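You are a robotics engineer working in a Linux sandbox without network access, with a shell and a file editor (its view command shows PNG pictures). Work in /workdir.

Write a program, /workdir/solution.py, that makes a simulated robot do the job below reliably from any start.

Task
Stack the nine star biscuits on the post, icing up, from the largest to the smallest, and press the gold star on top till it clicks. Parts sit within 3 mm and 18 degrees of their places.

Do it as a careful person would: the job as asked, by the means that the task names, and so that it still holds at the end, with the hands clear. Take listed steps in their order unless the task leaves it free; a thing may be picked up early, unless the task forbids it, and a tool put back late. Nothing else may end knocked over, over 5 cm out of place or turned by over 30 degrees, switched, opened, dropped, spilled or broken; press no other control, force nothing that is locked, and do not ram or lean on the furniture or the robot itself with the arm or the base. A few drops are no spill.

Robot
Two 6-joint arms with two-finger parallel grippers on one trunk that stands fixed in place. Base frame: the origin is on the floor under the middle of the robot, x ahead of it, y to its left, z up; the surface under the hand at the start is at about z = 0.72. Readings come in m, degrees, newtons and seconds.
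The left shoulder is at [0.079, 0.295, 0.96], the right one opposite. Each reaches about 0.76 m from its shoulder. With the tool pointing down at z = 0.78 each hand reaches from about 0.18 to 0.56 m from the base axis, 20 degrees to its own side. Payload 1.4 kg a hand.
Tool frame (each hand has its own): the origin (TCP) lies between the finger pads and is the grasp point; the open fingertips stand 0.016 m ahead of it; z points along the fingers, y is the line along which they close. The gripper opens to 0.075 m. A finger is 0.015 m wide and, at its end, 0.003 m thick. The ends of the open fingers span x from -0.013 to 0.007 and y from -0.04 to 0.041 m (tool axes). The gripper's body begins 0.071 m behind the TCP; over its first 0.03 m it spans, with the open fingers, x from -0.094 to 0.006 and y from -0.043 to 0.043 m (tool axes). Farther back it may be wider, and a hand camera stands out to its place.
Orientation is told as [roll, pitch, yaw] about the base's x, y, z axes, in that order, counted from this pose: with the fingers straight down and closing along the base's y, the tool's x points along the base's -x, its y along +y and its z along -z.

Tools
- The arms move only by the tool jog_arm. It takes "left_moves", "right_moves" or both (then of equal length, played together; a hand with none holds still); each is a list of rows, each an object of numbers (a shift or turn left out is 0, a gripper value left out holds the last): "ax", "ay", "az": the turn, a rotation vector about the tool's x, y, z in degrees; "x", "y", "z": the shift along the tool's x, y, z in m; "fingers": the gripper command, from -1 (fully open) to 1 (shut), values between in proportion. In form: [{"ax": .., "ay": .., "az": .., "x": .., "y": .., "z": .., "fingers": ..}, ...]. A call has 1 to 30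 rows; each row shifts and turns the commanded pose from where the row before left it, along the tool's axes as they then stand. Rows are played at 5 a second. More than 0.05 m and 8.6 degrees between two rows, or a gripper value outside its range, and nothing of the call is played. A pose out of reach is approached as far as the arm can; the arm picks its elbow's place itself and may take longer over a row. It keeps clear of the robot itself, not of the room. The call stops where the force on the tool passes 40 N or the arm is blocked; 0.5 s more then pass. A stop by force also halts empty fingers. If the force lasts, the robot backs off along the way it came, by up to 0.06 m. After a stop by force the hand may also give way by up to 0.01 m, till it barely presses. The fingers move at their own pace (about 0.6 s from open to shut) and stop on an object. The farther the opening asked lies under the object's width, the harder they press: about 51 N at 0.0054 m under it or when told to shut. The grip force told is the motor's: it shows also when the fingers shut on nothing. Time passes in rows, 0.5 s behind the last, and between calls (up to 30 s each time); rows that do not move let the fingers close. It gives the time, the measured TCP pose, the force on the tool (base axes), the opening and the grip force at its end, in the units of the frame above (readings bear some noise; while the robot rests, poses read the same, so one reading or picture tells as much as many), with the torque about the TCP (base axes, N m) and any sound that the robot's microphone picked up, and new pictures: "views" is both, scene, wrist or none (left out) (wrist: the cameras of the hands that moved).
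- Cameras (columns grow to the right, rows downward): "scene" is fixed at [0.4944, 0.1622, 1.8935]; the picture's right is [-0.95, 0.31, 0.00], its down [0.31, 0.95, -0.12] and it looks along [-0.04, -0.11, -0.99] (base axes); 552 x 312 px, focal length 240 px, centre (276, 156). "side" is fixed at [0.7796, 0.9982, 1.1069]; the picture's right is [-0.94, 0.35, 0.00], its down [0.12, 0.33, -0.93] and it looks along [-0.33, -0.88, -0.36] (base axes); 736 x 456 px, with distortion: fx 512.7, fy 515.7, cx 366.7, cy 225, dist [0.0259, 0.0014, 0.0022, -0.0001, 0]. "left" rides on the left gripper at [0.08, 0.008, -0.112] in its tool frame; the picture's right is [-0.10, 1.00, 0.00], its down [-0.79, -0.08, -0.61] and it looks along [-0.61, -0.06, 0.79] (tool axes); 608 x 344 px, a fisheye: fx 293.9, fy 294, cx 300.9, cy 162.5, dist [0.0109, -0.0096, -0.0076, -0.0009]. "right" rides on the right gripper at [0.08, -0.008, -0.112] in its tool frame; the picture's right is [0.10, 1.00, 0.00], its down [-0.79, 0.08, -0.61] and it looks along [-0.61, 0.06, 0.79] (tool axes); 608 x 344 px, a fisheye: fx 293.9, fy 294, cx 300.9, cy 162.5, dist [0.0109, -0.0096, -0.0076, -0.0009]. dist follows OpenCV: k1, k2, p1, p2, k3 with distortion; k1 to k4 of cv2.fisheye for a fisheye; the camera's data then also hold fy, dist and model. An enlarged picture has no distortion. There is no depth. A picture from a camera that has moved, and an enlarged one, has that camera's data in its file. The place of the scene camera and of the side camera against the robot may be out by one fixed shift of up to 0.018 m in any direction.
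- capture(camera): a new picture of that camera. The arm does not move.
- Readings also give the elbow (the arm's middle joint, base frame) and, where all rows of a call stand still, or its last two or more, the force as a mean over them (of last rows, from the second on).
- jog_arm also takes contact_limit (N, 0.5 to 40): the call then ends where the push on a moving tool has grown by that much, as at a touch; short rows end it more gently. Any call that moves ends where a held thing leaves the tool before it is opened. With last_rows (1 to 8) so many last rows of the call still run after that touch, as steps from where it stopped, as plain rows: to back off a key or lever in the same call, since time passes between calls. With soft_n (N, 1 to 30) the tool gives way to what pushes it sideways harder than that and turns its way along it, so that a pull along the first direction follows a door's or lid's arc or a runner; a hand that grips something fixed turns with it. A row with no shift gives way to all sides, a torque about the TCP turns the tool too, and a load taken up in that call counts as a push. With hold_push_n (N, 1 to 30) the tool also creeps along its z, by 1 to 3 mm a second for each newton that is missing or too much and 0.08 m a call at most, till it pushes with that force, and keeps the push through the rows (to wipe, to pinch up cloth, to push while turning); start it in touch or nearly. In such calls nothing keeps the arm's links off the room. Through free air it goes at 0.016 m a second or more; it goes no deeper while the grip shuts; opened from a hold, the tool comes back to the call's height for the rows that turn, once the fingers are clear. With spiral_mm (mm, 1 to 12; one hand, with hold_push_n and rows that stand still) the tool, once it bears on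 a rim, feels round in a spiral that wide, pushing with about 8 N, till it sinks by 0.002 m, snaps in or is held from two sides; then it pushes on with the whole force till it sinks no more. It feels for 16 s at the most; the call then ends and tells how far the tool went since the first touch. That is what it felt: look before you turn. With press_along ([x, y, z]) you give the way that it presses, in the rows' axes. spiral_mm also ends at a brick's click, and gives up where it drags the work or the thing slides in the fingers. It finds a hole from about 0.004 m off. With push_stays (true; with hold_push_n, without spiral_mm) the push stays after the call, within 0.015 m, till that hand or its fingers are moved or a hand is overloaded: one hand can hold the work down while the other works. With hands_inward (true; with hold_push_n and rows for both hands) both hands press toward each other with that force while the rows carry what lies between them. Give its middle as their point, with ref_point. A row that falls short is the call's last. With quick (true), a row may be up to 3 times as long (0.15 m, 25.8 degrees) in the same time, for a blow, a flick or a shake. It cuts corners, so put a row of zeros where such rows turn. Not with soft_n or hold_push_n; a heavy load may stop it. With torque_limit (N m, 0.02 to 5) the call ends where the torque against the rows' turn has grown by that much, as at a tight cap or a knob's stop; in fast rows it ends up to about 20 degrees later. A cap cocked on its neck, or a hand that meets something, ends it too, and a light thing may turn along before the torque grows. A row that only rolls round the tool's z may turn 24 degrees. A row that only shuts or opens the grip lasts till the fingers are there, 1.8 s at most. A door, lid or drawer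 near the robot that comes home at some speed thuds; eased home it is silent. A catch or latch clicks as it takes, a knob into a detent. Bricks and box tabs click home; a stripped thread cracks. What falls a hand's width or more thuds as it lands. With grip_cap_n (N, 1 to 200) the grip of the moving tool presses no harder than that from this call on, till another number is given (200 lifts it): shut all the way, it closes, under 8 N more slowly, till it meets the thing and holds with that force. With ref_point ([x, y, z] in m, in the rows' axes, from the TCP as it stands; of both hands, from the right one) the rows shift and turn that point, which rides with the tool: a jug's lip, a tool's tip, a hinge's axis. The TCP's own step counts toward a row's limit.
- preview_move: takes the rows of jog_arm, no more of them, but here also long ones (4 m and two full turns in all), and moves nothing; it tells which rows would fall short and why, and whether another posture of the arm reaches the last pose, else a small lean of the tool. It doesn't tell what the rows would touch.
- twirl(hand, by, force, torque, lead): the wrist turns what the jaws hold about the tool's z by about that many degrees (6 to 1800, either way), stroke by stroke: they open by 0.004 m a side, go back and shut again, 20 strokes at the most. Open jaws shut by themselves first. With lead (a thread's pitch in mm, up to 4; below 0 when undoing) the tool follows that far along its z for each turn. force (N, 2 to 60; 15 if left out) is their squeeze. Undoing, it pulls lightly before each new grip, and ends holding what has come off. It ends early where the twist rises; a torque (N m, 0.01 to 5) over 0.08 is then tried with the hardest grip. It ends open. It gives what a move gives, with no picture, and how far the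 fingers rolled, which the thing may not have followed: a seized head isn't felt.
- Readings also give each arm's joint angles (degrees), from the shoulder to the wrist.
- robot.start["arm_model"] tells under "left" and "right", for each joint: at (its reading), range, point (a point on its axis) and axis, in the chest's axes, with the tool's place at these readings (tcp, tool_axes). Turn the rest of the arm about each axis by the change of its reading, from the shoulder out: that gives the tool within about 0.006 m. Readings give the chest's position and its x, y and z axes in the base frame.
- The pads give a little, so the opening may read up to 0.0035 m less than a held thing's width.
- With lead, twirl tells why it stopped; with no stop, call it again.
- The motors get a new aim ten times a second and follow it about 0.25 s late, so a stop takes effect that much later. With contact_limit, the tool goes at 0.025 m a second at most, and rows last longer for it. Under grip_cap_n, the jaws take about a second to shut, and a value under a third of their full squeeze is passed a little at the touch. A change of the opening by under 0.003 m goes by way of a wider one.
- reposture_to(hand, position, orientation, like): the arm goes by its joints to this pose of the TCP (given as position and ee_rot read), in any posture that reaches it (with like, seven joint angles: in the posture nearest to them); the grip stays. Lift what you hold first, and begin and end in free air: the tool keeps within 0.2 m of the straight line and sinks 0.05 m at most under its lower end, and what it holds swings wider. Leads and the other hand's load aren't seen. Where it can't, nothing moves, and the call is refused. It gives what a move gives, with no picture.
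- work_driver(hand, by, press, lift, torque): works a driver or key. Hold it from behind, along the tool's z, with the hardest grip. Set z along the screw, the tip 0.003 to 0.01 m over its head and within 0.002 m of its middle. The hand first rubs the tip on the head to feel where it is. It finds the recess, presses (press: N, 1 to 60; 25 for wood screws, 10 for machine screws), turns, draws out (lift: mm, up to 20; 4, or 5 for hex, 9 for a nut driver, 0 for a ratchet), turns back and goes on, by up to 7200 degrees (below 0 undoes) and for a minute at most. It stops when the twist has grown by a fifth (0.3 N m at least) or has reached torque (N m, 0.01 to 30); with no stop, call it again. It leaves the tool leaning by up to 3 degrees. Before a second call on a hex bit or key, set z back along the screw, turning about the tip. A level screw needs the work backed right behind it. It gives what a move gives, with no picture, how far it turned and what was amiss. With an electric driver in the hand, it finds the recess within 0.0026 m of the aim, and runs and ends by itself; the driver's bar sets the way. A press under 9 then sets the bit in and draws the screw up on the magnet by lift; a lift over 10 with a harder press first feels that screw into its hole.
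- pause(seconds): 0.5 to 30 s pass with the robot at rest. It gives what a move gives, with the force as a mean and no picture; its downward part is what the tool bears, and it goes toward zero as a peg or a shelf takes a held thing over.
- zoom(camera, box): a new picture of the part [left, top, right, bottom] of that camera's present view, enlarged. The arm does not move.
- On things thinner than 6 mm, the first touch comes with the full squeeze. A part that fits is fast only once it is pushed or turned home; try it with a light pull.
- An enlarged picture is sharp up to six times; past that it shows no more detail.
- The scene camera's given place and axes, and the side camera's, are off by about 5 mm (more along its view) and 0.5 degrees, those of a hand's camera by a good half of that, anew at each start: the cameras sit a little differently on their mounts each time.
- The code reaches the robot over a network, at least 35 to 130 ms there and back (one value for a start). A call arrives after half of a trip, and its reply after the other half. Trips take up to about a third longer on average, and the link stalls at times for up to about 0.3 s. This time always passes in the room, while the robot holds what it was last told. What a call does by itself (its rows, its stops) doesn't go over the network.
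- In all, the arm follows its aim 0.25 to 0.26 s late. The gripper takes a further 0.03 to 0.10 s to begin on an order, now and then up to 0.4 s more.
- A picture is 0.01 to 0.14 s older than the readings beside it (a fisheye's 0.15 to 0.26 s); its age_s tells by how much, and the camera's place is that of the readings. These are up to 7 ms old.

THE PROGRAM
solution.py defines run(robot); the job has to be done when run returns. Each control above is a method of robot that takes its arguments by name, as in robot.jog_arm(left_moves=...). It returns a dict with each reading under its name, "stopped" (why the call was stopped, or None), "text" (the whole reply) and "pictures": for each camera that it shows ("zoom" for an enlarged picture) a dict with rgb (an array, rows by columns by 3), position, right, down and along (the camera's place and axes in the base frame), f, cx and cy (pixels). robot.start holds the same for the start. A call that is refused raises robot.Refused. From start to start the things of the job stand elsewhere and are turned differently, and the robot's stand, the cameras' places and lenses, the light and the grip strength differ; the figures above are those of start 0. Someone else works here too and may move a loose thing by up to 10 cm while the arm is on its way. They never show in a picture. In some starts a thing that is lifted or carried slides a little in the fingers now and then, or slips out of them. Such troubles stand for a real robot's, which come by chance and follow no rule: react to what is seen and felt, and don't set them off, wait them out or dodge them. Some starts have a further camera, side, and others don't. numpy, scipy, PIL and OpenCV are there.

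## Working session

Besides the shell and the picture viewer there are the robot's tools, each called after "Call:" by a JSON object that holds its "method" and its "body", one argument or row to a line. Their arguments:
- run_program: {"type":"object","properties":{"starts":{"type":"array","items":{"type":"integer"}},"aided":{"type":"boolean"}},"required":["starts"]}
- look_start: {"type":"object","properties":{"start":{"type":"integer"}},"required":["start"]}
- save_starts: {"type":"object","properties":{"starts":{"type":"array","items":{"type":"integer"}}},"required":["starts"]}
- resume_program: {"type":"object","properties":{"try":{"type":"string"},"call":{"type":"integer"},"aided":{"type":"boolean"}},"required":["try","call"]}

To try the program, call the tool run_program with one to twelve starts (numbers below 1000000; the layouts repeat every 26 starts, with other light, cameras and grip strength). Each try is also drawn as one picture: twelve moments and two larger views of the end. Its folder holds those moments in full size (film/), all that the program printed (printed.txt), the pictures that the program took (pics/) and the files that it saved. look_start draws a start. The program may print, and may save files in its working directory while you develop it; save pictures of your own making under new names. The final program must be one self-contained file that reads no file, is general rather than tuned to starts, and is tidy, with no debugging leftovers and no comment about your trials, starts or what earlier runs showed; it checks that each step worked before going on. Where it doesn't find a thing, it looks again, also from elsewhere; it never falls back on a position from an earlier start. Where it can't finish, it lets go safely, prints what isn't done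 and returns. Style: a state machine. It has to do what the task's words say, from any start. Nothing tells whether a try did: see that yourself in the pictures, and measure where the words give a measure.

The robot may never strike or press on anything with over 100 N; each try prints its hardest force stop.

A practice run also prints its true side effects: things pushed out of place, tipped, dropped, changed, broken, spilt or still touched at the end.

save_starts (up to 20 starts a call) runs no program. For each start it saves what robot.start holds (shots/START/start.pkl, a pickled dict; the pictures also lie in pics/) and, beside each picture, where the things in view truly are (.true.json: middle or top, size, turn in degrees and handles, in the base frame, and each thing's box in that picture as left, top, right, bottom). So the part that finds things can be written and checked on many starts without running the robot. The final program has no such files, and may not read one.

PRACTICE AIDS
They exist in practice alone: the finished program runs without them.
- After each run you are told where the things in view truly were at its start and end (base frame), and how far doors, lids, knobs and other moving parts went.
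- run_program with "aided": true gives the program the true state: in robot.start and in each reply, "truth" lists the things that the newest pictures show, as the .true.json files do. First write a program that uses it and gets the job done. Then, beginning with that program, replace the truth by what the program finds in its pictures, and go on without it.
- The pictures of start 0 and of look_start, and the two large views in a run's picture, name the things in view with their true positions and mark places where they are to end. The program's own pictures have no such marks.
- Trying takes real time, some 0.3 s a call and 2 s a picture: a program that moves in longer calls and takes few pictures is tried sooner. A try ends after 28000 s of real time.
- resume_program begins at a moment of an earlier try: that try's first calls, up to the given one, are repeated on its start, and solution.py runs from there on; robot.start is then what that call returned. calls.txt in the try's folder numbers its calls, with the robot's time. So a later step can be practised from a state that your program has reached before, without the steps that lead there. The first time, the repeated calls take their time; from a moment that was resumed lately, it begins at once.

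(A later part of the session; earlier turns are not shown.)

```bash
cd /workdir; cat src/a_head.py src/b_parts.py src/d_arm.py
```

```text
"""Stacks nine star biscuits on the hexagonal post and presses the gold star on top.

The overhead camera finds the parts. Every grasp and every fit is then guided by the hand's own
camera, which fits models of the parts to enlarged pictures, so that the errors of the arm's
readings drop out. `Job` is the state machine. Lengths are in metres, angles in degrees.
"""
import itertools
from collections import namedtuple

import cv2
import numpy as np
from scipy import ndimage
from scipy.spatial.transform import Rotation

UP = np.array([0.0, 0.0, 1.0])
TOOL_DOWN = np.diag([-1.0, 1.0, -1.0])


# ---------------------------------------------------------------- geometry

def spin(vector):
    """The rotation matrix of a rotation vector given in degrees."""
    return cv2.Rodrigues(np.radians(np.asarray(vector, float)))[0]


def turn_of(matrix):
    """The rotation vector of a matrix, in degrees."""
    return np.degrees(Rotation.from_matrix(matrix).as_rotvec())


def heading(azimuth):
    return np.array([np.cos(np.radians(azimuth)), np.sin(np.radians(azimuth)), 0.0])


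def azimuth_of(vector):
    return float(np.degrees(np.arctan2(vector[1], vector[0])))


def wrap(angle, period=360.0):
    return (angle + period / 2) % period - period / 2


def length(vector):
    return float(np.linalg.norm(vector))


def aligning(axis, other=UP):
    """The least rotation that brings an axis along another."""
    normal = np.cross(axis, other)
    return spin(normal / max(length(normal), 1e-12) * np.degrees(np.arctan2(length(normal), axis @ other)))


class Pose:
    """A rigid placement; `a @ b` chains two of them."""

    def __init__(self, p=(0, 0, 0), rot=np.eye(3)):
        self.p, self.rot = np.array(p, float), np.array(rot, float)

    @staticmethod
    def flat(p, yaw=0.0):
        return Pose(p, spin(UP * yaw))

    def __matmul__(self, other):
        return Pose(self.rot @ other.p + self.p, self.rot @ other.rot)

    def __call__(self, points):
        return np.asarray(points) @ self.rot.T + self.p

    def inverse(self):
        return Pose(-self.rot.T @ self.p, self.rot.T)

    def shifted(self, shift):
        return Pose(self.p + shift, self.rot)

    def toward(self, other, part):
        return Pose(self.p + part * (other.p - self.p), spin(part * turn_of(other.rot @ self.rot.T)) @ self.rot)

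    def angle_to(self, other):
        return length(turn_of(other.rot @ self.rot.T))

    @property
    def yaw(self):
        return azimuth_of((aligning(self.rot[:, 2]) @ self.rot)[:, 0])

    @property
    def tilt(self):
        return float(np.degrees(np.arccos(np.clip(self.rot[2, 2], -1, 1))))


def apart(one, other):
    """The level distance between two poses."""
    return length((one.p - other.p)[:2])


def ring(radius, z, count=24, start=0.0):
    angles = np.radians(start) + np.arange(count) * 2 * np.pi / count
    return np.c_[radius * np.cos(angles), radius * np.sin(angles), np.full(count, z)]


def lathe(profile, count=24):
    """The corners of a convex body of revolution from (radius, height) pairs."""
    return np.vstack([ring(radius, z, count) for radius, z in profile])


# ---------------------------------------------------------------- the parts

TABLE = 0.72
RIM = 0.009
COUNT = 9
THICK = 0.012
ICING_HOLE = 0.0084


def tip_radius(rank):
    """From a biscuit's middle to its tips; rank 0 is the largest."""
    return 0.0579 - 0.00414 * rank


def icing_star(rank):
    """The icing's corners. A biscuit's frame lies in the middle of the icing with x toward a tip."""
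    tips, notches = ring(0.05735 - 0.004155 * rank, 0.0, 6), ring(0.03075 - 0.002164 * rank, 0.0, 6, 30)
    return np.stack([tips, notches], axis=1).reshape(-1, 3)


def icing_edges(rank):
    """The straight edges of the icing, clear of the pearls."""
    tips, notches = icing_star(rank)[::2], icing_star(rank)[1::2]
    hole = ring(ICING_HOLE / np.cos(np.pi / 6), 0.0, 6, hole_turn(rank))
    clear = 0.15 + 0.035 * rank
    sides = [(tips[i], notches[i], clear, 0.92) for i in range(6)] + [(notches[i - 1], tips[i], 0.08, 1 - clear) for i in range(6)]
    sides += [(hole[i], hole[i - 1], 0.12, 0.88) for i in range(6)]
    return [(start + low * (end - start), start + high * (end - start)) for start, end, low, high in sides]


def hole_turn(rank):
    """The hole's corners point at tips and at notches by turns."""
    return 30.0 * (rank % 2)


def biscuit_shape(rank):
    """A biscuit's six points, each a convex piece."""
    radius = tip_radius(rank)
    notch = (0.56 * radius + 0.001) * heading(30)
    point = np.array([(0, 0), notch[:2], (radius - 0.0005, 0.0013), (radius - 0.0005, -0.0013), notch[:2] * (1, -1)])
    piece = np.vstack([np.c_[point, np.full(5, z)] for z in (0.0, -THICK)])
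    return [Pose.flat((0, 0, 0), 60 * i)(piece) for i in range(6)]


# The stand's frame lies on the table with x toward a corner of the post.
BASE_RADIUS, BASE_TOP, POST_RADIUS, POST_SHOULDER, POST_TOP = 0.056, 0.0165, 0.0069, 0.1232, 0.14
BASE_SHAPE = [lathe([(BASE_RADIUS, 0.002), (BASE_RADIUS, 0.0124), (0.0546, 0.0156), (0.0514, 0.017)], 64)]


def post_shape(foot):
    """The part of the post above a height: shaft with taper, and pin."""
    return [np.vstack([ring(POST_RADIUS, min(foot, POST_SHOULDER), 6), ring(POST_RADIUS, POST_SHOULDER, 6), ring(0.0032, 0.13, 6)]),
            lathe([(0.0032, 0.13), (0.0032, 0.138), (0.002, POST_TOP)], 16)]


def stack_top(count):
    """The height over the table of the stack with so many biscuits on it."""
    return BASE_TOP + count * THICK


def seat(rank):
    """A biscuit's place in the stand's frame."""
    return Pose.flat(UP * stack_top(rank + 1), -hole_turn(rank))


# The gold star's frame lies under its socket with x along the plate.
STAR_MIDDLE, STAR_HEIGHT, STAR_THICK, STAR_SEAT = 0.0258, 0.0456, 0.008, 0.128


def gold_star_shape():
    pieces = [lathe([(0.011, 0.0), (0.011, 0.0031), (0.0075, 0.0051)], 32), lathe([(0.0075, 0.001), (0.0075, 0.0164)])]
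    point = np.array([(0, 0), (0.0062, 0.0086), (0.0006, 0.0198), (-0.0006, 0.0198), (-0.0062, 0.0086)])
    piece = np.vstack([np.c_[point[:, 0], np.full(5, y), point[:, 1]] for y in (-STAR_THICK / 2, STAR_THICK / 2)])
    return pieces + [Pose(UP * STAR_MIDDLE, spin((0, 72 * i, 0)))(piece) for i in range(5)]


STAR_SHAPE = gold_star_shape()


# ---------------------------------------------------------------- the arms

FULL_OPENING = 0.075
FINGERTIP = np.array([0.0068, 0.0, 0.016])
FINGERTIP_SPREAD = 0.0034
PAD = np.array([0.0, 0.0, 0.006])
TRAVEL_HEIGHT = 0.935
ELBOW_STOP, ELBOW_PLANNED, ELBOW_EASY = 17.5, 22, 30
FRICTION = np.array([0.08, 0.32, 0.2, 0.22, 0.11, 0.1])     # how far each joint stays behind its command
READINESS = np.array([0.2, 0.09, 0.3, 1.5, 1.0, 1.5])       # how freely each joint is used for fine corrections


class Trouble(Exception):
    """A step did not work."""


def hand_pose(fingertips, azimuth, lean, roll=0.0):
    """The tool's pose with its fingertips at a place, leaning forward from straight down and rolled about its fingers."""
    rot = spin(UP * azimuth) @ spin((0, -lean, 0)) @ TOOL_DOWN @ spin(UP * roll)
    return Pose(fingertips - rot @ FINGERTIP, rot)


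def finger_shape(opening):
    """The two fingers as convex pieces in the tool's frame."""
    blade = np.array([(0.007, 0, 0.016), (-0.004, 0, 0.016), (0.007, 0.003, 0.016), (-0.004, 0.003, 0.016),
                      (0.007, 0, -0.045), (-0.06, 0, -0.04), (0.007, 0.022, -0.045), (-0.06, 0.022, -0.04)])
    return [(blade + (0, opening / 2, 0)) * (1, sign, 1) for sign in (1, -1)]


class Chain:
    """An arm's joints, from the robot's own model of it."""

    def __init__(self, start, side):
        model = start["arm_model"][side]
        chest = Pose(start["chest position"], np.array(start["chest axes"]).T)
        self.used = [i for i, axis in enumerate(model["axis"]) if np.any(axis)]
        self.zero = np.array(model["at"])[self.used]
        self.low, self.high = np.array(model["range"])[self.used].T
        self.points = chest(np.array(model["point"])[self.used])
        axes = np.array(model["axis"])[self.used] @ chest.rot.T
        self.axes = axes / np.linalg.norm(axes, axis=1)[:, None]
        self.tool = chest @ Pose(model["tcp"], Rotation.from_matrix(np.array(model["tool_axes"]).T).as_matrix())
        self.shoulder = self.points[0]
        upper, fore = self.points[2] - self.points[1], self.points[3] - self.points[2]
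        self.straight = self.zero[2] - np.degrees(np.arctan2(np.cross(upper, fore) @ self.axes[2], upper @ fore))

    def forward(self, joints):
        """The tool's pose, and each joint's point and axis."""
        rot, shift, points, axes = np.eye(3), np.zeros(3), [], []
        for point, axis, angle in zip(self.points, self.axes, joints - self.zero):
            points.append(rot @ point + shift)
            axes.append(rot @ axis)
            rot = rot @ spin(axis * angle)
            shift = points[-1] - rot @ point
        return Pose(shift, rot) @ self.tool, np.array(points), np.array(axes)

    def solve(self, pose, joints=None, bend=ELBOW_PLANNED):
        """The joint angles that give a pose with the elbow up and at least so far bent, or None."""
        if joints is None:
            joints = np.array([0.0, 30.0, 90.0, 20.0, 90.0, 0.0])
            swing = azimuth_of(pose.p - self.shoulder) - azimuth_of(self.points[3] - self.shoulder)
            joints[0] = self.zero[0] + wrap(swing) * self.axes[0, 2]
        low = np.maximum(self.low + 2, [-180, -180, self.straight + bend, -180, 15, -180])
        high = np.minimum(self.high - 2, [180, 180, 180, 180, 165, 180])
        for _ in range(25):
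            now, points, axes = self.forward(joints)
            error = np.r_[pose.p - now.p, 0.2 * cv2.Rodrigues(pose.rot @ now.rot.T)[0][:, 0]]
            if np.abs(error).max() < 1e-4:
                return joints
            slopes = np.vstack([np.cross(axes, now.p - points).T, 0.2 * axes.T])
            step = np.degrees(np.linalg.solve(slopes.T @ slopes + 1e-5 * np.eye(6), slopes.T @ error))
            joints, last = np.clip(joints + step * min(1.0, 30 / np.abs(step).max()), low, high), joints
            if np.abs(joints - last).max() < 0.1 * min(np.abs(step).max(), 10):
                break
        return None

    def strain(self, joints):
        """A cost that grows as joints near their ends and the elbow straightens."""
        room = np.minimum(joints - self.low, self.high - joints)
        return float((np.maximum(0, 1 - room / 20) ** 2).sum() + max(0, (self.straight + 45 - joints[2]) / 25) ** 2
                     + ((joints[4] - 90) / 60) ** 2)


class Arm:
    """One arm. `pose` is the tool's pose as read, turned by the error that its camera last showed."""

    def __init__(self, robot, side):
        self.robot, self.side = robot, side
        self.sign = 1 if side == "left" else -1
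        self.chain = Chain(robot.start, side)
        self.skew, self.floor = np.eye(3), TABLE + 0.008
        self.heard, self.parked = "", False
        self.note(robot.start)
        self.aim, self.drag = self.reading, np.zeros(6)
        self.lens = robot.start["pictures"][side]
        self.mount = self.reading.inverse() @ View(self.lens).pose

    def note(self, reply):
        def value(name):
            return np.array(reply[f"{self.side}_{name}"], float)
        self.reading = Pose(value("position"), Rotation.from_euler("xyz", value("ee_rot"), degrees=True).as_matrix() @ TOOL_DOWN)
        self.joints = value("joint angles")[self.chain.used]
        self.opening = float(value("opening"))
        self.heard += str(reply.get("heard") or "")

    @property
    def pose(self):
        return Pose(self.reading.p, self.skew @ self.reading.rot)

    def as_read(self, pose):
        return Pose(pose.p, self.skew.T @ pose.rot)

    def bearing(self, pose):
        return azimuth_of(pose.p - self.chain.shoulder)

    def distance(self, pose):
        return length((pose.p - self.chain.shoulder)[:2])

    def solve(self, pose, joints=None, bend=ELBOW_PLANNED):
        return self.chain.solve(self.as_read(pose), joints, bend)

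    def drawn_in(self, aim):
        """An aim brought so near that the elbow stays off its stop, beyond which the hand would plunge."""
        if self.distance(aim) > 0.42:
            for shift in np.arange(0.0, 0.05, 0.0015):
                nearer = aim.shifted(-shift * heading(self.bearing(aim)))
                if self.chain.solve(nearer, bend=ELBOW_STOP) is not None:
                    return nearer
        return aim

    def joints_for(self, aim):
        """The joint angles for a command, or the present ones if there are none."""
        for start in (self.joints, None):
            if (joints := self.chain.solve(aim, start, 2)) is not None:
                return joints
        return self.joints

    def play(self, rows):
        """Plays rows; tells why they stopped, if they did."""
        self.parked = False
        for first in range(0, len(rows), 30):
            reply = self.robot.jog_arm(**{f"{self.side}_moves": rows[first:first + 30]})
            self.note(reply)
            if reply["stopped"]:
                self.aim = self.reading
                return reply["stopped"]
        return None

    def follow(self, aims, rest=1):
        """Leads the commanded pose through poses that are given as they would be read; a stretched arm rests longer."""
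        rows = []
        for aim in map(self.drawn_in, aims):
            start = self.aim
            self.drag = np.clip(self.drag + self.joints_for(aim) - self.joints_for(start), -FRICTION, FRICTION)
            count = int(max(length(aim.p - start.p) / 0.049, start.angle_to(aim) / 8.4)) + 1
            for index in range(1, count + 1):
                between = start.toward(aim, index / count)
                step = self.aim.inverse() @ between
                rows.append(dict(zip(("x", "y", "z", "ax", "ay", "az"), map(float, (*step.p, *turn_of(step.rot))))))
                self.aim = between
        stretched = self.joints_for(self.aim)[2] < self.chain.straight + 40
        return self.play(rows + [{} for _ in range(rest * (1 + stretched))])

    def line(self, start, end, speed):
        """The rows' poses from one pose to another, swinging about the shoulder."""
        swings = [self.bearing(pose) for pose in (start, end)]
        first, last = (Pose.flat(self.chain.shoulder, swing).inverse() @ pose for swing, pose in zip(swings, (start, end)))
        swing = wrap(swings[1] - swings[0])
        way = np.hypot(length(last.p - first.p), np.radians(swing) * max(first.p[0], last.p[0]))
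        elbow = np.radians(abs(self.joints_for(end)[2] - self.joints_for(start)[2]))
        count = int(max(way / speed, 0.26 * elbow / speed, (first.angle_to(last) + abs(swing) / 2) / 40) * 5) + 1
        return [Pose.flat(self.chain.shoulder, swings[0] + swing * part) @ first.toward(last, part)
                for part in np.arange(1, count + 1) / count]

    def turned(self, turn):
        """The command that turns the joints by some angles; those that turn back have friction to overcome."""
        extra = (FRICTION * np.sign(turn) - self.drag) * np.clip(np.abs(turn) / 0.15 - 0.3, 0, 1)
        return self.chain.forward(self.joints_for(self.aim) + turn + extra)[0]

    def with_lag(self, pose):
        """The command that would bring the tool to a pose if the arm lagged as it does now."""
        lag = self.aim.rot @ self.reading.rot.T
        aim = Pose(pose.p + self.aim.p - self.reading.p, lag @ self.as_read(pose).rot)
        joints = self.chain.solve(aim, self.joints, 2)
        return aim if joints is None else self.turned(joints - self.joints_for(self.aim))

    def nudged(self, goal, point):
        """The command that closes a small gap at a point of the tool, mostly by the wrist, whose friction matters least."""
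        now, points, axes = self.chain.forward(self.joints)
        slopes = np.vstack([np.radians(np.cross(axes, now(point) - points).T) / 0.0005, axes.T])
        error = np.r_[(goal(point) - self.pose(point)) / 0.0005, turn_of(goal.rot @ self.pose.rot.T)]
        return self.turned(np.linalg.solve(slopes.T @ slopes + np.diag(READINESS ** -2.0), slopes.T @ error))

    def slide(self, goal, speed=0.1, rest=1):
        """Goes straight to a pose near by; tells why it stopped, if it did."""
        return self.follow(self.line(self.aim, self.with_lag(goal), speed), rest)

    def raised(self, pose):
        """A pose lifted to the travelling height, and drawn in or pushed out as far as the reach demands."""
        outward = heading(self.bearing(pose))
        for shift in (0.0, -0.02, -0.04, 0.02, -0.06, 0.04, -0.09):
            high = pose.shifted(UP * max(0.0, TRAVEL_HEIGHT - pose.p[2]) + shift * outward)
            if self.solve(high, bend=ELBOW_EASY) is not None:
                return high
        return pose.shifted(UP * max(0.0, TRAVEL_HEIGHT - pose.p[2]))

    def travel(self, goal, speed=0.22):
        """Goes to a pose above everything on the table, or straight if it is close."""
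        if self.solve(goal) is None:
            raise Trouble(f"the {self.side} arm cannot reach there")
        close = length((goal.p - self.pose.p)[:2]) < 0.04 and self.pose.angle_to(goal) < 20
        sag = UP * np.clip(self.aim.p[2] - self.reading.p[2], 0.003, 0.012)
        aims = [self.aim]
        for corner in [goal] if close else [self.raised(self.pose), self.raised(goal), goal]:
            corner = self.as_read(corner).shifted(sag)
            if length(corner.p - aims[-1].p) > 0.002 or corner.angle_to(aims[-1]) > 1:
                aims += self.line(aims[-1], corner, speed / 2 if close else speed)
        stopped = self.follow(aims[1:], 2)
        if stopped or length(self.pose.p - goal.p) > 0.04:
            self.aim = self.reading
            raise Trouble(f"the {self.side} arm did not get there: {stopped}")

    def reach(self, goal, speed, within, tries, point=FINGERTIP):
        """Slides to a pose and closes the gap that friction leaves at a point, without bearing on anything hard; gives the gap."""
        stopped, start = self.slide(goal, speed), self.aim.p
        for attempt in range(tries):
            aim = self.nudged(goal, point)
            there = length(goal(point) - self.pose(point)) < within * (1 + attempt / 5) and self.pose.angle_to(goal) < 2.0
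            if stopped or there or length(aim.p - start) > 0.025:
                break
            stopped = self.follow([aim])
        return length(goal(point) - self.pose(point))

    def relax(self):
        """Stops bearing on anything."""
        self.follow([self.reading], 2)

    def set_opening(self, opening):
        """Moves the fingers and waits till they rest."""
        rows = [{"fingers": float(np.clip(1 - 2 * opening / FULL_OPENING, -1, 1))}, {}]
        for _ in range(3):
            last = self.opening
            self.play(rows)
            if abs(self.opening - opening) < 0.0008 or abs(self.opening - last) < 0.0005:
                break
            rows = [{}]

    def park(self):
        """Goes out of the other arm's way and out of the overhead camera's view of the table."""
        if not self.parked:
            self.travel(hand_pose(np.array([0.10, 0.55 * self.sign, 0.97]), 80 * self.sign, 20))
            self.parked = True

    def look(self, point, radius):
        """An enlarged picture of a ball round a point, from the hand's camera."""
        camera = self.pose @ self.mount
        wide = View(self.lens, camera)
        half = np.clip(wide.f * np.arctan(radius / length(point - camera.p)), 45, wide.size.min() / 2)
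        box = wide.box(wide.project(point)[0], half)
        return View(self.robot.zoom(camera=self.side, box=box)["pictures"]["zoom"], camera)

    def fingers_in(self, view):
        return hulls_of(view, self.pose, finger_shape(self.opening))

    def level_by(self, seen, height=0.0):
        """Takes a thing that stands level at a height over the table as the measure of the readings; gives its pose anew."""
        in_tool = self.pose.inverse() @ seen
        self.skew = aligning(seen.rot[:, 2]) @ self.skew
        self.floor = (self.pose @ in_tool).p[2] - height
        return self.pose @ in_tool

    def calibrate(self):
        """Finds where the camera truly sits on the hand, from the fingertips in its picture."""
        view = self.look(self.pose(FINGERTIP), 0.06)
        light = view.colours.light
        rays = []
        for sign in (1, -1):
            expected = view.project(self.pose(FINGERTIP + (0, sign * (self.opening + FINGERTIP_SPREAD) / 2, 0)))[0]
            left, top = np.maximum(np.round(expected - 50).astype(int), 0)
            patch = light[top:top + 130, left:left + 100]
            dark, bright = np.percentile(patch[-25:], 5), np.median(patch[:15])
            finger = [blob for blob in blobs(patch < (dark + bright) / 2, 200) if blob[:, 1].max() > len(patch) - 1]
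            if len(finger) != 1 or finger[0][:, 1].min() < 2 or bright < 1.8 * dark:
                return False
            highest = finger[0][:, 1].min()
            tip = finger[0][finger[0][:, 1] < highest + 3, 0].mean() + left, highest + top - 0.5
            rays.append(view.rays(tip)[0] @ self.pose.rot)
        rays = [ray / ray[2] for ray in rays]
        depth = (self.opening + FINGERTIP_SPREAD) / (rays[0][1] - rays[1][1])
        place = FINGERTIP - depth * (rays[0] + rays[1]) / 2
        if length(place - self.mount.p) > 0.015:
            return False
        self.mount = Pose(place, self.mount.rot)
        return True
```

```bash
cd /workdir; cat src/h_job.py
```

```text
# ---------------------------------------------------------------- the job

TRIES = 14


class Job:
    """The state machine: each state does one step, checks it and gives the next state."""

    def __init__(self, robot):
        self.robot, self.table = robot, Table()
        self.arms = [Arm(robot, side) for side in ("left", "right")]
        self.way = Way(self.arms[0], 0.0, 0.0)
        self.part = None        # the part that is due, as the table lists it
        self.held = None        # its pose in the tool's frame while it is held
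        self.origin = None      # the way it was taken and the hand's pose then
        self.released = False   # it was let go on the post and has yet to be seen there
        self.tries, self.pulls = 0, 0

    @property
    def arm(self):
        return self.way.arm

    @property
    def at_star(self):
        return self.table.count == COUNT

    @property
    def name(self):
        return "the gold star" if self.at_star else f"biscuit {self.table.count + 1}"

    def run(self):
        state = self.prepare
        while state:
            try:
                state = state()
            except (Trouble, self.robot.Refused) as trouble:
                print(f"{state.__name__}: {trouble}")
                self.tries += 1
                if state in (self.give_up, self.leave):
                    state = self.leave if state == self.give_up else None
                else:
                    state = self.recover if self.tries < TRIES else self.give_up

    def take(self, way):
        """Gives the table to the arm of a way."""
        if way is None:
            raise Trouble(f"{self.name} is out of reach")
        for arm in self.arms:
            if arm is not way.arm:
                arm.park()
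        self.way = way

    # Finding one's way

    def prepare(self):
        """Measures where each hand's camera sits."""
        for arm in self.arms:
            arm.set_opening(FULL_OPENING)
            for reach, lean in ((0.5, 55), (0.42, 30), (0.56, 62)):
                arm.travel(hand_pose(np.array([reach, 0.3 * arm.sign, 0.95]), 0, lean))
                if arm.calibrate():
                    break
            arm.park()
        return self.survey

    def survey(self):
        """Looks at the table from overhead, with the arms out of the way."""
        for arm in self.arms:
            arm.park()
        self.table.survey(self.robot)
        return self.inspect if self.table.stand else self.search

    def search(self):
        """Looks over the table with the hands' cameras for what the overhead camera does not show."""
        table = self.table
        for arm, (azimuth, reach) in itertools.product(self.arms, ((-35, 0.3), (0, 0.24), (30, 0.26), (10, 0.46), (-22, 0.48))):
            self.take(Way(arm, azimuth * arm.sign, 0))
            place = arm.chain.shoulder * (1, 1, 0) + reach * heading(self.way.azimuth)
            arm.set_opening(0.0)
            arm.travel(hand_pose(place + UP * 0.95, self.way.azimuth, 0))
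            table.take_missing(arm.look(place + 0.12 * heading(self.way.azimuth) + UP * TABLE, 0.3))
            if table.stand and table.next_part():
                return self.inspect
        self.tries += 3
        raise Trouble(f"{self.name if table.stand else 'the stand'} is nowhere to be seen")

    def lookout(self):
        """The hand's pose from which its camera sees the top of the stack and the post."""
        azimuth, lean = self.way.azimuth, self.way.lean
        camera = (hand_pose(np.zeros(3), 0, lean) @ self.arm.mount).p
        height = POST_TOP + (0.055 if self.at_star else 0.04)
        radius = tip_radius(max(self.table.count - 1, 0))
        away = (height + camera[2] - stack_top(self.table.count)) * np.tan(np.radians(min(lean + 7, 68))) + 0.8 * radius
        back = np.clip(away + camera[0], 0.04, 0.16)
        return hand_pose(self.table.stand.p + UP * height - back * heading(azimuth), azimuth, lean)

    def look_at_stand(self):
        return self.arm.look(self.table.stand(UP * 0.1), 0.15)

    def see_post_yaw(self):
        arm, table = self.arm, self.table
        view = arm.look(table.stand(UP * 0.03), 0.03)
        yaw = post_yaw(view, table.stand, arm.fingers_in(view))
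        if yaw is not None:
            table.stand = Pose.flat(table.stand.p, yaw)

    def inspect(self):
        """Looks at the stand from near by, and counts whether a biscuit that was let go lies on it."""
        table = self.table
        arm = min(self.arms, key=lambda arm: arm.distance(table.stand))
        self.take(Way(arm, arm.bearing(table.stand) + (0, 25, -25)[self.tries // 2 % 3], 30))
        arm.travel(self.lookout())
        view = self.look_at_stand()
        counts = [table.count] + [table.count + 1] * (self.released and not self.at_star)
        fits = {count: fit_stand(view, count, table.stand, 0.05, arm.fingers_in(view)) for count in counts}
        count = max(counts, key=lambda count: sum(fits[count].shares) if fits[count] else 0)
        if fits[count] is None:
            table.stand = table.stand if table.count else None
            raise Trouble("the stand is not where it was seen")
        table.stand = arm.level_by(fits[count].pose)
        if count > table.count:
            self.count_in()
        if table.count == 0:
            self.see_post_yaw()
        return self.verify if self.released and self.at_star and table.star() is None else self.choose

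    def choose(self):
        """Turns to the next part."""
        table = self.table
        self.part, self.tries = table.next_part(), self.tries + 1
        if self.tries > TRIES:
            return self.give_up
        if self.part is None:
            return self.search if table.fresh else self.survey
        table.fresh = False
        way = None if self.at_star else way_to_biscuit(table, self.part, self.arms, self.arm)
        self.take(way or way_to_look(table, self.part, self.arms))
        self.part.pose.p[2] = self.arm.floor + (0.0 if self.at_star else THICK)
        return self.approach if way else self.scout

    def scout(self):
        """Looks from near by at a part for which the overhead camera shows no way."""
        self.arm.travel(overlooking(self.part.pose, self.way))
        if self.at_star:
            self.arm.set_opening(STAR_OPENING)
            self.see_star(0.04, range(0, 180, 30))
            return self.approach_star
        self.see_biscuit(0.04)
        way = way_to_biscuit(self.table, self.part, [self.arm], self.arm)
        self.way = way or self.way
        return self.approach if way else self.pull

    # The biscuits

    def see_biscuit(self, reach, identify=False):
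        rank = self.table.count
        view = self.arm.look(self.part.pose.p, tip_radius(rank) + reach + 0.005)
        seen = find_biscuit(view, rank, self.part.pose, reach, self.arm.fingers_in(view))
        if seen is None or (identify and rank_of(view, rank, seen, self.arm.fingers_in(view)) != rank):
            raise Trouble(f"{self.name} is not where it was seen")
        self.part.pose = self.arm.level_by(seen, THICK)

    def approach(self):
        """Stops above the biscuit, makes sure of it and settles how to take it."""
        arm, expected = self.arm, self.part.pose
        arm.travel(before(in_hole(expected, self.way), self.way))
        self.see_biscuit(0.04, identify=True)
        way = way_to_biscuit(self.table, self.part, [arm], arm, self.way.azimuth)
        if way is None or self.tries >= TRIES:
            return self.choose
        settled = abs(way.azimuth - self.way.azimuth) <= 25 and apart(expected, self.part.pose) < 0.03
        self.way, self.tries = way, self.tries + (not settled)
        return self.pick if settled else self.approach

    def pull(self):
        """Hooks a far biscuit's hole with a fingertip and draws it nearer; each further pull slants more and bears down harder."""
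        arm = self.arm
        self.take(way := way_to_hook(self.table, self.part, arm))
        arm.set_opening(0.0)
        arm.travel(before(hooked(self.part.pose, way), way, 0.02, 0.055))
        self.see_biscuit(0.02)
        self.take(way := way_to_hook(self.table, self.part, arm))
        arm.reach(before(hooked(self.part.pose, way), way, 0.0, 0.022), 0.06, 0.003, 3)
        self.see_biscuit(0.01)
        hook, shift = hooked(self.part.pose, way), pull_for(self.table, self.part, way, min(25 * self.pulls, 45))
        arm.reach(hook, 0.03, 0.0012, 5)
        self.pulls += 1
        pressing = arm.aim.shifted(-UP * min(0.008 * self.pulls, 0.024))
        arm.follow([pressing] + arm.line(pressing, pressing.shifted(shift), 0.025))
        arm.relax()
        self.part.pose = self.part.pose.shifted(shift / 2)
        arm.reach(before(arm.pose, way, 0.005, 0.055), 0.08, 0.01, 2)
        self.see_biscuit(0.03)
        if way_to_biscuit(self.table, self.part, self.arms, arm) or self.pulls > 6:
            return self.choose
        return self.pull

    def pick(self):
        """Puts the shut fingertips in the hole and spreads them, which spares the brittle points."""
        arm, way = self.arm, self.way
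        arm.set_opening(0.0)
        arm.reach(before(in_hole(self.part.pose, way), way, 0.0, 0.016 + max(0, way.lean - 44) * 0.0015), 0.1, 0.003, 1)
        self.see_biscuit(0.01)
        grip = in_hole(self.part.pose, way)
        arm.reach(grip, 0.03, 0.0009, 5)
        arm.set_opening(HOLE_SPREAD)
        if not self.holding():
            self.let_go()
            raise Trouble(f"the fingertips missed the hole of {self.name}")
        self.held = grip.inverse() @ Pose.flat(self.part.pose.p - UP * 0.001, way.azimuth + hole_turn(self.table.count))
        self.origin, self.released = (way, grip), False
        arm.slide(before(arm.pose, way, 0.005, 0.025), 0.06, 0)
        return self.carry

    def holding(self):
        """Whether the fingers' opening is that of the grip on the part."""
        return 0.003 < self.arm.opening < 0.011 if self.at_star else 0.004 < self.arm.opening < HOLE_SPREAD - 0.0018

    def let_go(self):
        self.held = None
        self.arm.set_opening(STAR_OPENING if self.at_star else 0.002)

    def hand_for(self, height):
        """The hand's pose that holds the part level on the post's axis, a biscuit with its hole turned to suit."""
        yaw = (hand_pose(np.zeros(3), self.way.azimuth, self.way.lean, self.way.roll) @ self.held).yaw
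        if not self.at_star:
            yaw += wrap((self.table.stand @ seat(self.table.count)).yaw - yaw, 60)
        return Pose.flat(self.table.stand.p + UP * height, yaw) @ self.held.inverse()

    def see_held(self, view):
        """Finds how the part sits in the hand now; gives the outlines of both."""
        arm, rank = self.arm, self.table.count
        if not self.holding():
            raise Trouble(f"{self.name} slipped from the fingers")
        fingers, guess = arm.fingers_in(view), arm.pose @ self.held
        seen = find_star(view, guess, 0.0, fingers, turn_sway=0.3) if self.at_star else find_held_biscuit(view, rank, guess, fingers)
        if seen is not None:
            self.held = arm.pose.inverse() @ seen
        return fingers + hulls_of(view, arm.pose @ self.held, STAR_SHAPE if self.at_star else biscuit_shape(rank))

    def carry(self):
        """Brings the part to where the hand's camera sees it together with the stand."""
        arm, table, expected = self.arm, self.table, self.table.stand
        _, self.way = way_to_pin(table, self.way) if self.at_star else way_to_post(table, arm, self.way.lean)
        arm.travel(self.lookout(), 0.16)
        view = self.look_at_stand()
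        stand = find_stand(view, table.count, table.stand, 0.05, self.see_held(view))
        if stand is None:
            raise Trouble("the stand is not where it was seen")
        table.stand = arm.level_by(stand)
        if apart(table.stand, expected) > 0.035 and self.tries < TRIES:
            self.tries += 1
            return self.carry
        return self.crown if self.at_star else self.thread

    def thread(self):
        """Lowers the hole over the pin and lets the biscuit slide down the post."""
        arm, table = self.arm, self.table
        arm.slide(self.hand_for(POST_TOP + THICK + 0.01 + 0.6 * tip_radius(table.count)), rest=2)
        view = arm.look(table.stand(UP * (POST_TOP + 0.015)), 0.065)
        stand = find_pin(view, table.count, table.stand, self.see_held(view))
        if stand is None:
            raise Trouble("the pin is not under the biscuit")
        table.stand = Pose.flat(stand(UP * POST_TOP) - UP * POST_TOP, table.stand.yaw)
        for _ in range(4):
            arm.reach(self.hand_for(POST_TOP + THICK + 0.003), 0.06, 0.001, 4)
            view = arm.look(table.stand(UP * (POST_TOP - 0.005)), 0.06)
            aside = post_aside(view, table.count, table.stand, self.see_held(view))
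            if aside is None:
                raise Trouble("the post is not under the biscuit")
            table.stand = table.stand.shifted(aside)
            if apart(arm.pose @ self.held, table.stand) < 0.0018:
                break
        if arm.reach(self.hand_for(POST_TOP + 0.0055), 0.025, 0.0012, 5) > 0.003 or not self.holding():
            raise Trouble("the hole did not go over the pin")
        self.let_go()
        self.released = True
        return self.check

    def check(self):
        """Makes sure that the biscuit lies on the stack."""
        arm, table = self.arm, self.table
        arm.travel(self.lookout())
        view = self.look_at_stand()
        stand = find_stand(view, table.count + 1, table.stand, 0.015, arm.fingers_in(view))
        stand = stand and arm.level_by(stand)
        if stand is None or abs(stand.p[2] - table.stand.p[2]) > 0.006 or abs(wrap(stand.yaw - table.stand.yaw, 60)) > 24:
            raise Trouble(f"{self.name} does not lie on the stack")
        table.stand = stand
        self.count_in()
        return self.choose

    def count_in(self):
        table = self.table
        table.count, table.biscuits = table.count + 1, [patch for patch in table.biscuits if patch is not self.part]
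        table.shunned, self.released, self.tries, self.pulls = [], False, 0, 0

    # The gold star

    def see_star(self, reach, turns=(0,)):
        view = self.arm.look(self.part.pose(UP * 0.022), 0.03 + reach)
        seen = find_star(view, self.part.pose, reach, self.arm.fingers_in(view), turns)
        if seen is None or seen.tilt > 15:
            raise Trouble("the gold star does not stand where it was seen")
        self.part.pose = self.arm.level_by(seen)

    def approach_star(self):
        self.take(way := way_to_star(self.table, self.part, self.arms, self.arm))
        self.arm.travel(before(on_star(self.part.pose, way), way, 0.03, 0.04))
        self.arm.set_opening(STAR_OPENING)
        self.see_star(0.03)
        return self.pick_star

    def pick_star(self):
        """Takes the gold star by the flat sides of its plate."""
        arm, way = self.arm, self.way
        arm.reach(before(on_star(self.part.pose, way), way, 0.005, 0.008), 0.08, 0.003, 1)
        self.see_star(0.01, (0, -10, 10))
        if arm.reach(on_star(self.part.pose, way), 0.04, 0.001, 8) > 0.004:
            raise Trouble("the fingers did not get to the gold star")
        hand = arm.pose
        arm.set_opening(0.012)
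        arm.set_opening(0.0)
        if not self.holding():
            self.let_go()
            raise Trouble("the fingers did not take the gold star flat")
        self.held, self.origin, self.released = between_pads(self.part.pose, hand), (way, hand), False
        arm.slide(before(arm.pose, way, 0.01, 0.03), 0.06, 0)
        return self.carry

    def crown(self):
        """Brings the gold star's socket right over the pin."""
        arm, table = self.arm, self.table
        arm.slide(self.hand_for(POST_TOP + 0.025), rest=2)
        for _ in range(6):
            view = arm.look(table.stand(UP * POST_TOP), 0.045)
            hidden = self.see_held(view)
            stand = find_stand(view, COUNT, table.stand, 0.01, hidden) or find_pin(view, COUNT, table.stand, hidden)
            if stand is None:
                raise Trouble("the pin is not under the gold star")
            table.stand = arm.level_by(stand @ Pose(UP * POST_TOP), POST_TOP) @ Pose(-UP * POST_TOP)
            off = (arm.pose @ self.held).p - table.stand(UP * (POST_TOP + 0.005))
            if length(off[:2]) < 0.001 and abs(off[2]) < 0.004:
                break
            arm.reach(self.hand_for(POST_TOP + 0.005), 0.04, 0.0006, 4, self.held.p)
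        return self.press

    def press(self):
        """Presses the gold star down in small steps till it clicks."""
        arm, table = self.arm, self.table
        arm.heard, lag = "", arm.aim.p[2] - arm.reading.p[2]
        while not any(sound in arm.heard for sound in ("snap", "click")):
            height = (arm.pose @ self.held).p[2] - table.stand.p[2]
            pressed = lag - (arm.aim.p[2] - arm.reading.p[2])
            if pressed > (0.025 if height > POST_TOP - 0.004 else 0.06) or height < STAR_SEAT - 0.012 or not self.holding():
                raise Trouble("the gold star did not click")
            if arm.slide(self.hand_for(height - 0.003), 0.03):
                raise Trouble("the gold star did not go over the pin")
        arm.slide(self.hand_for(STAR_SEAT - 0.003), 0.03)
        arm.relax()
        self.let_go()
        self.released = True
        arm.slide(before(arm.pose, self.way, 0.03, 0.03), 0.06, 0)
        return self.verify

    def verify(self):
        """Makes sure that the gold star stands on the post by itself."""
        arm, table = self.arm, self.table
        arm.travel(self.lookout())
        view = arm.look(table.stand(UP * POST_TOP), 0.05)
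        seated = Pose.flat(table.stand(UP * STAR_SEAT), self.way.azimuth)
        star = find_star(view, seated, 0.01, arm.fingers_in(view), range(0, 180, 30))
        if star is None or star.tilt > 12 or apart(star, seated) > 0.012 or abs(star.p[2] - seated.p[2]) > 0.007:
            raise Trouble("the gold star does not show on the post")
        print("The nine biscuits are stacked and the gold star has clicked.")
        return self.leave

    # Setbacks and the end

    def back_off(self):
        """Lifts the hand straight up, with the part if it still holds it and else with nothing."""
        arm = self.arm
        if not arm.parked:
            arm.relax()
            if self.held and not self.holding():
                self.let_go()
            if arm.pose.p[2] < TRAVEL_HEIGHT - 0.01:
                arm.slide(arm.pose.shifted(UP * 0.03), 0.05)

    def recover(self):
        self.table.shunned.append(self.way)
        self.back_off()
        return self.relocate if self.held else self.survey

    def relocate(self):
        """Holds the part aside, over the table, while the overhead camera finds the stand again."""
        arm, table = self.arm, self.table
        arm.travel(hand_pose(np.array([0.44, 0.45 * arm.sign, 0.94]), 22 * arm.sign, self.way.lean), 0.16)
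        table.survey(self.robot, parts=False)
        return self.carry

    def give_up(self):
        """Says what is left to do and puts back what the hand holds."""
        stacked = self.table.count
        print(f"Not done: {stacked} of {COUNT} biscuits are stacked, and the gold star was not seen clicked on the post.")
        self.back_off()
        if self.held:
            self.way, hand = self.origin
            self.arm.travel(before(hand, self.way, 0.0, 0.04), 0.16)
            self.arm.reach(hand.shifted(UP * 0.001), 0.03, 0.002, 4)
            self.let_go()
        return self.leave

    def leave(self):
        for arm in self.arms:
            arm.park()


def run(robot):
    Job(robot).run()
```

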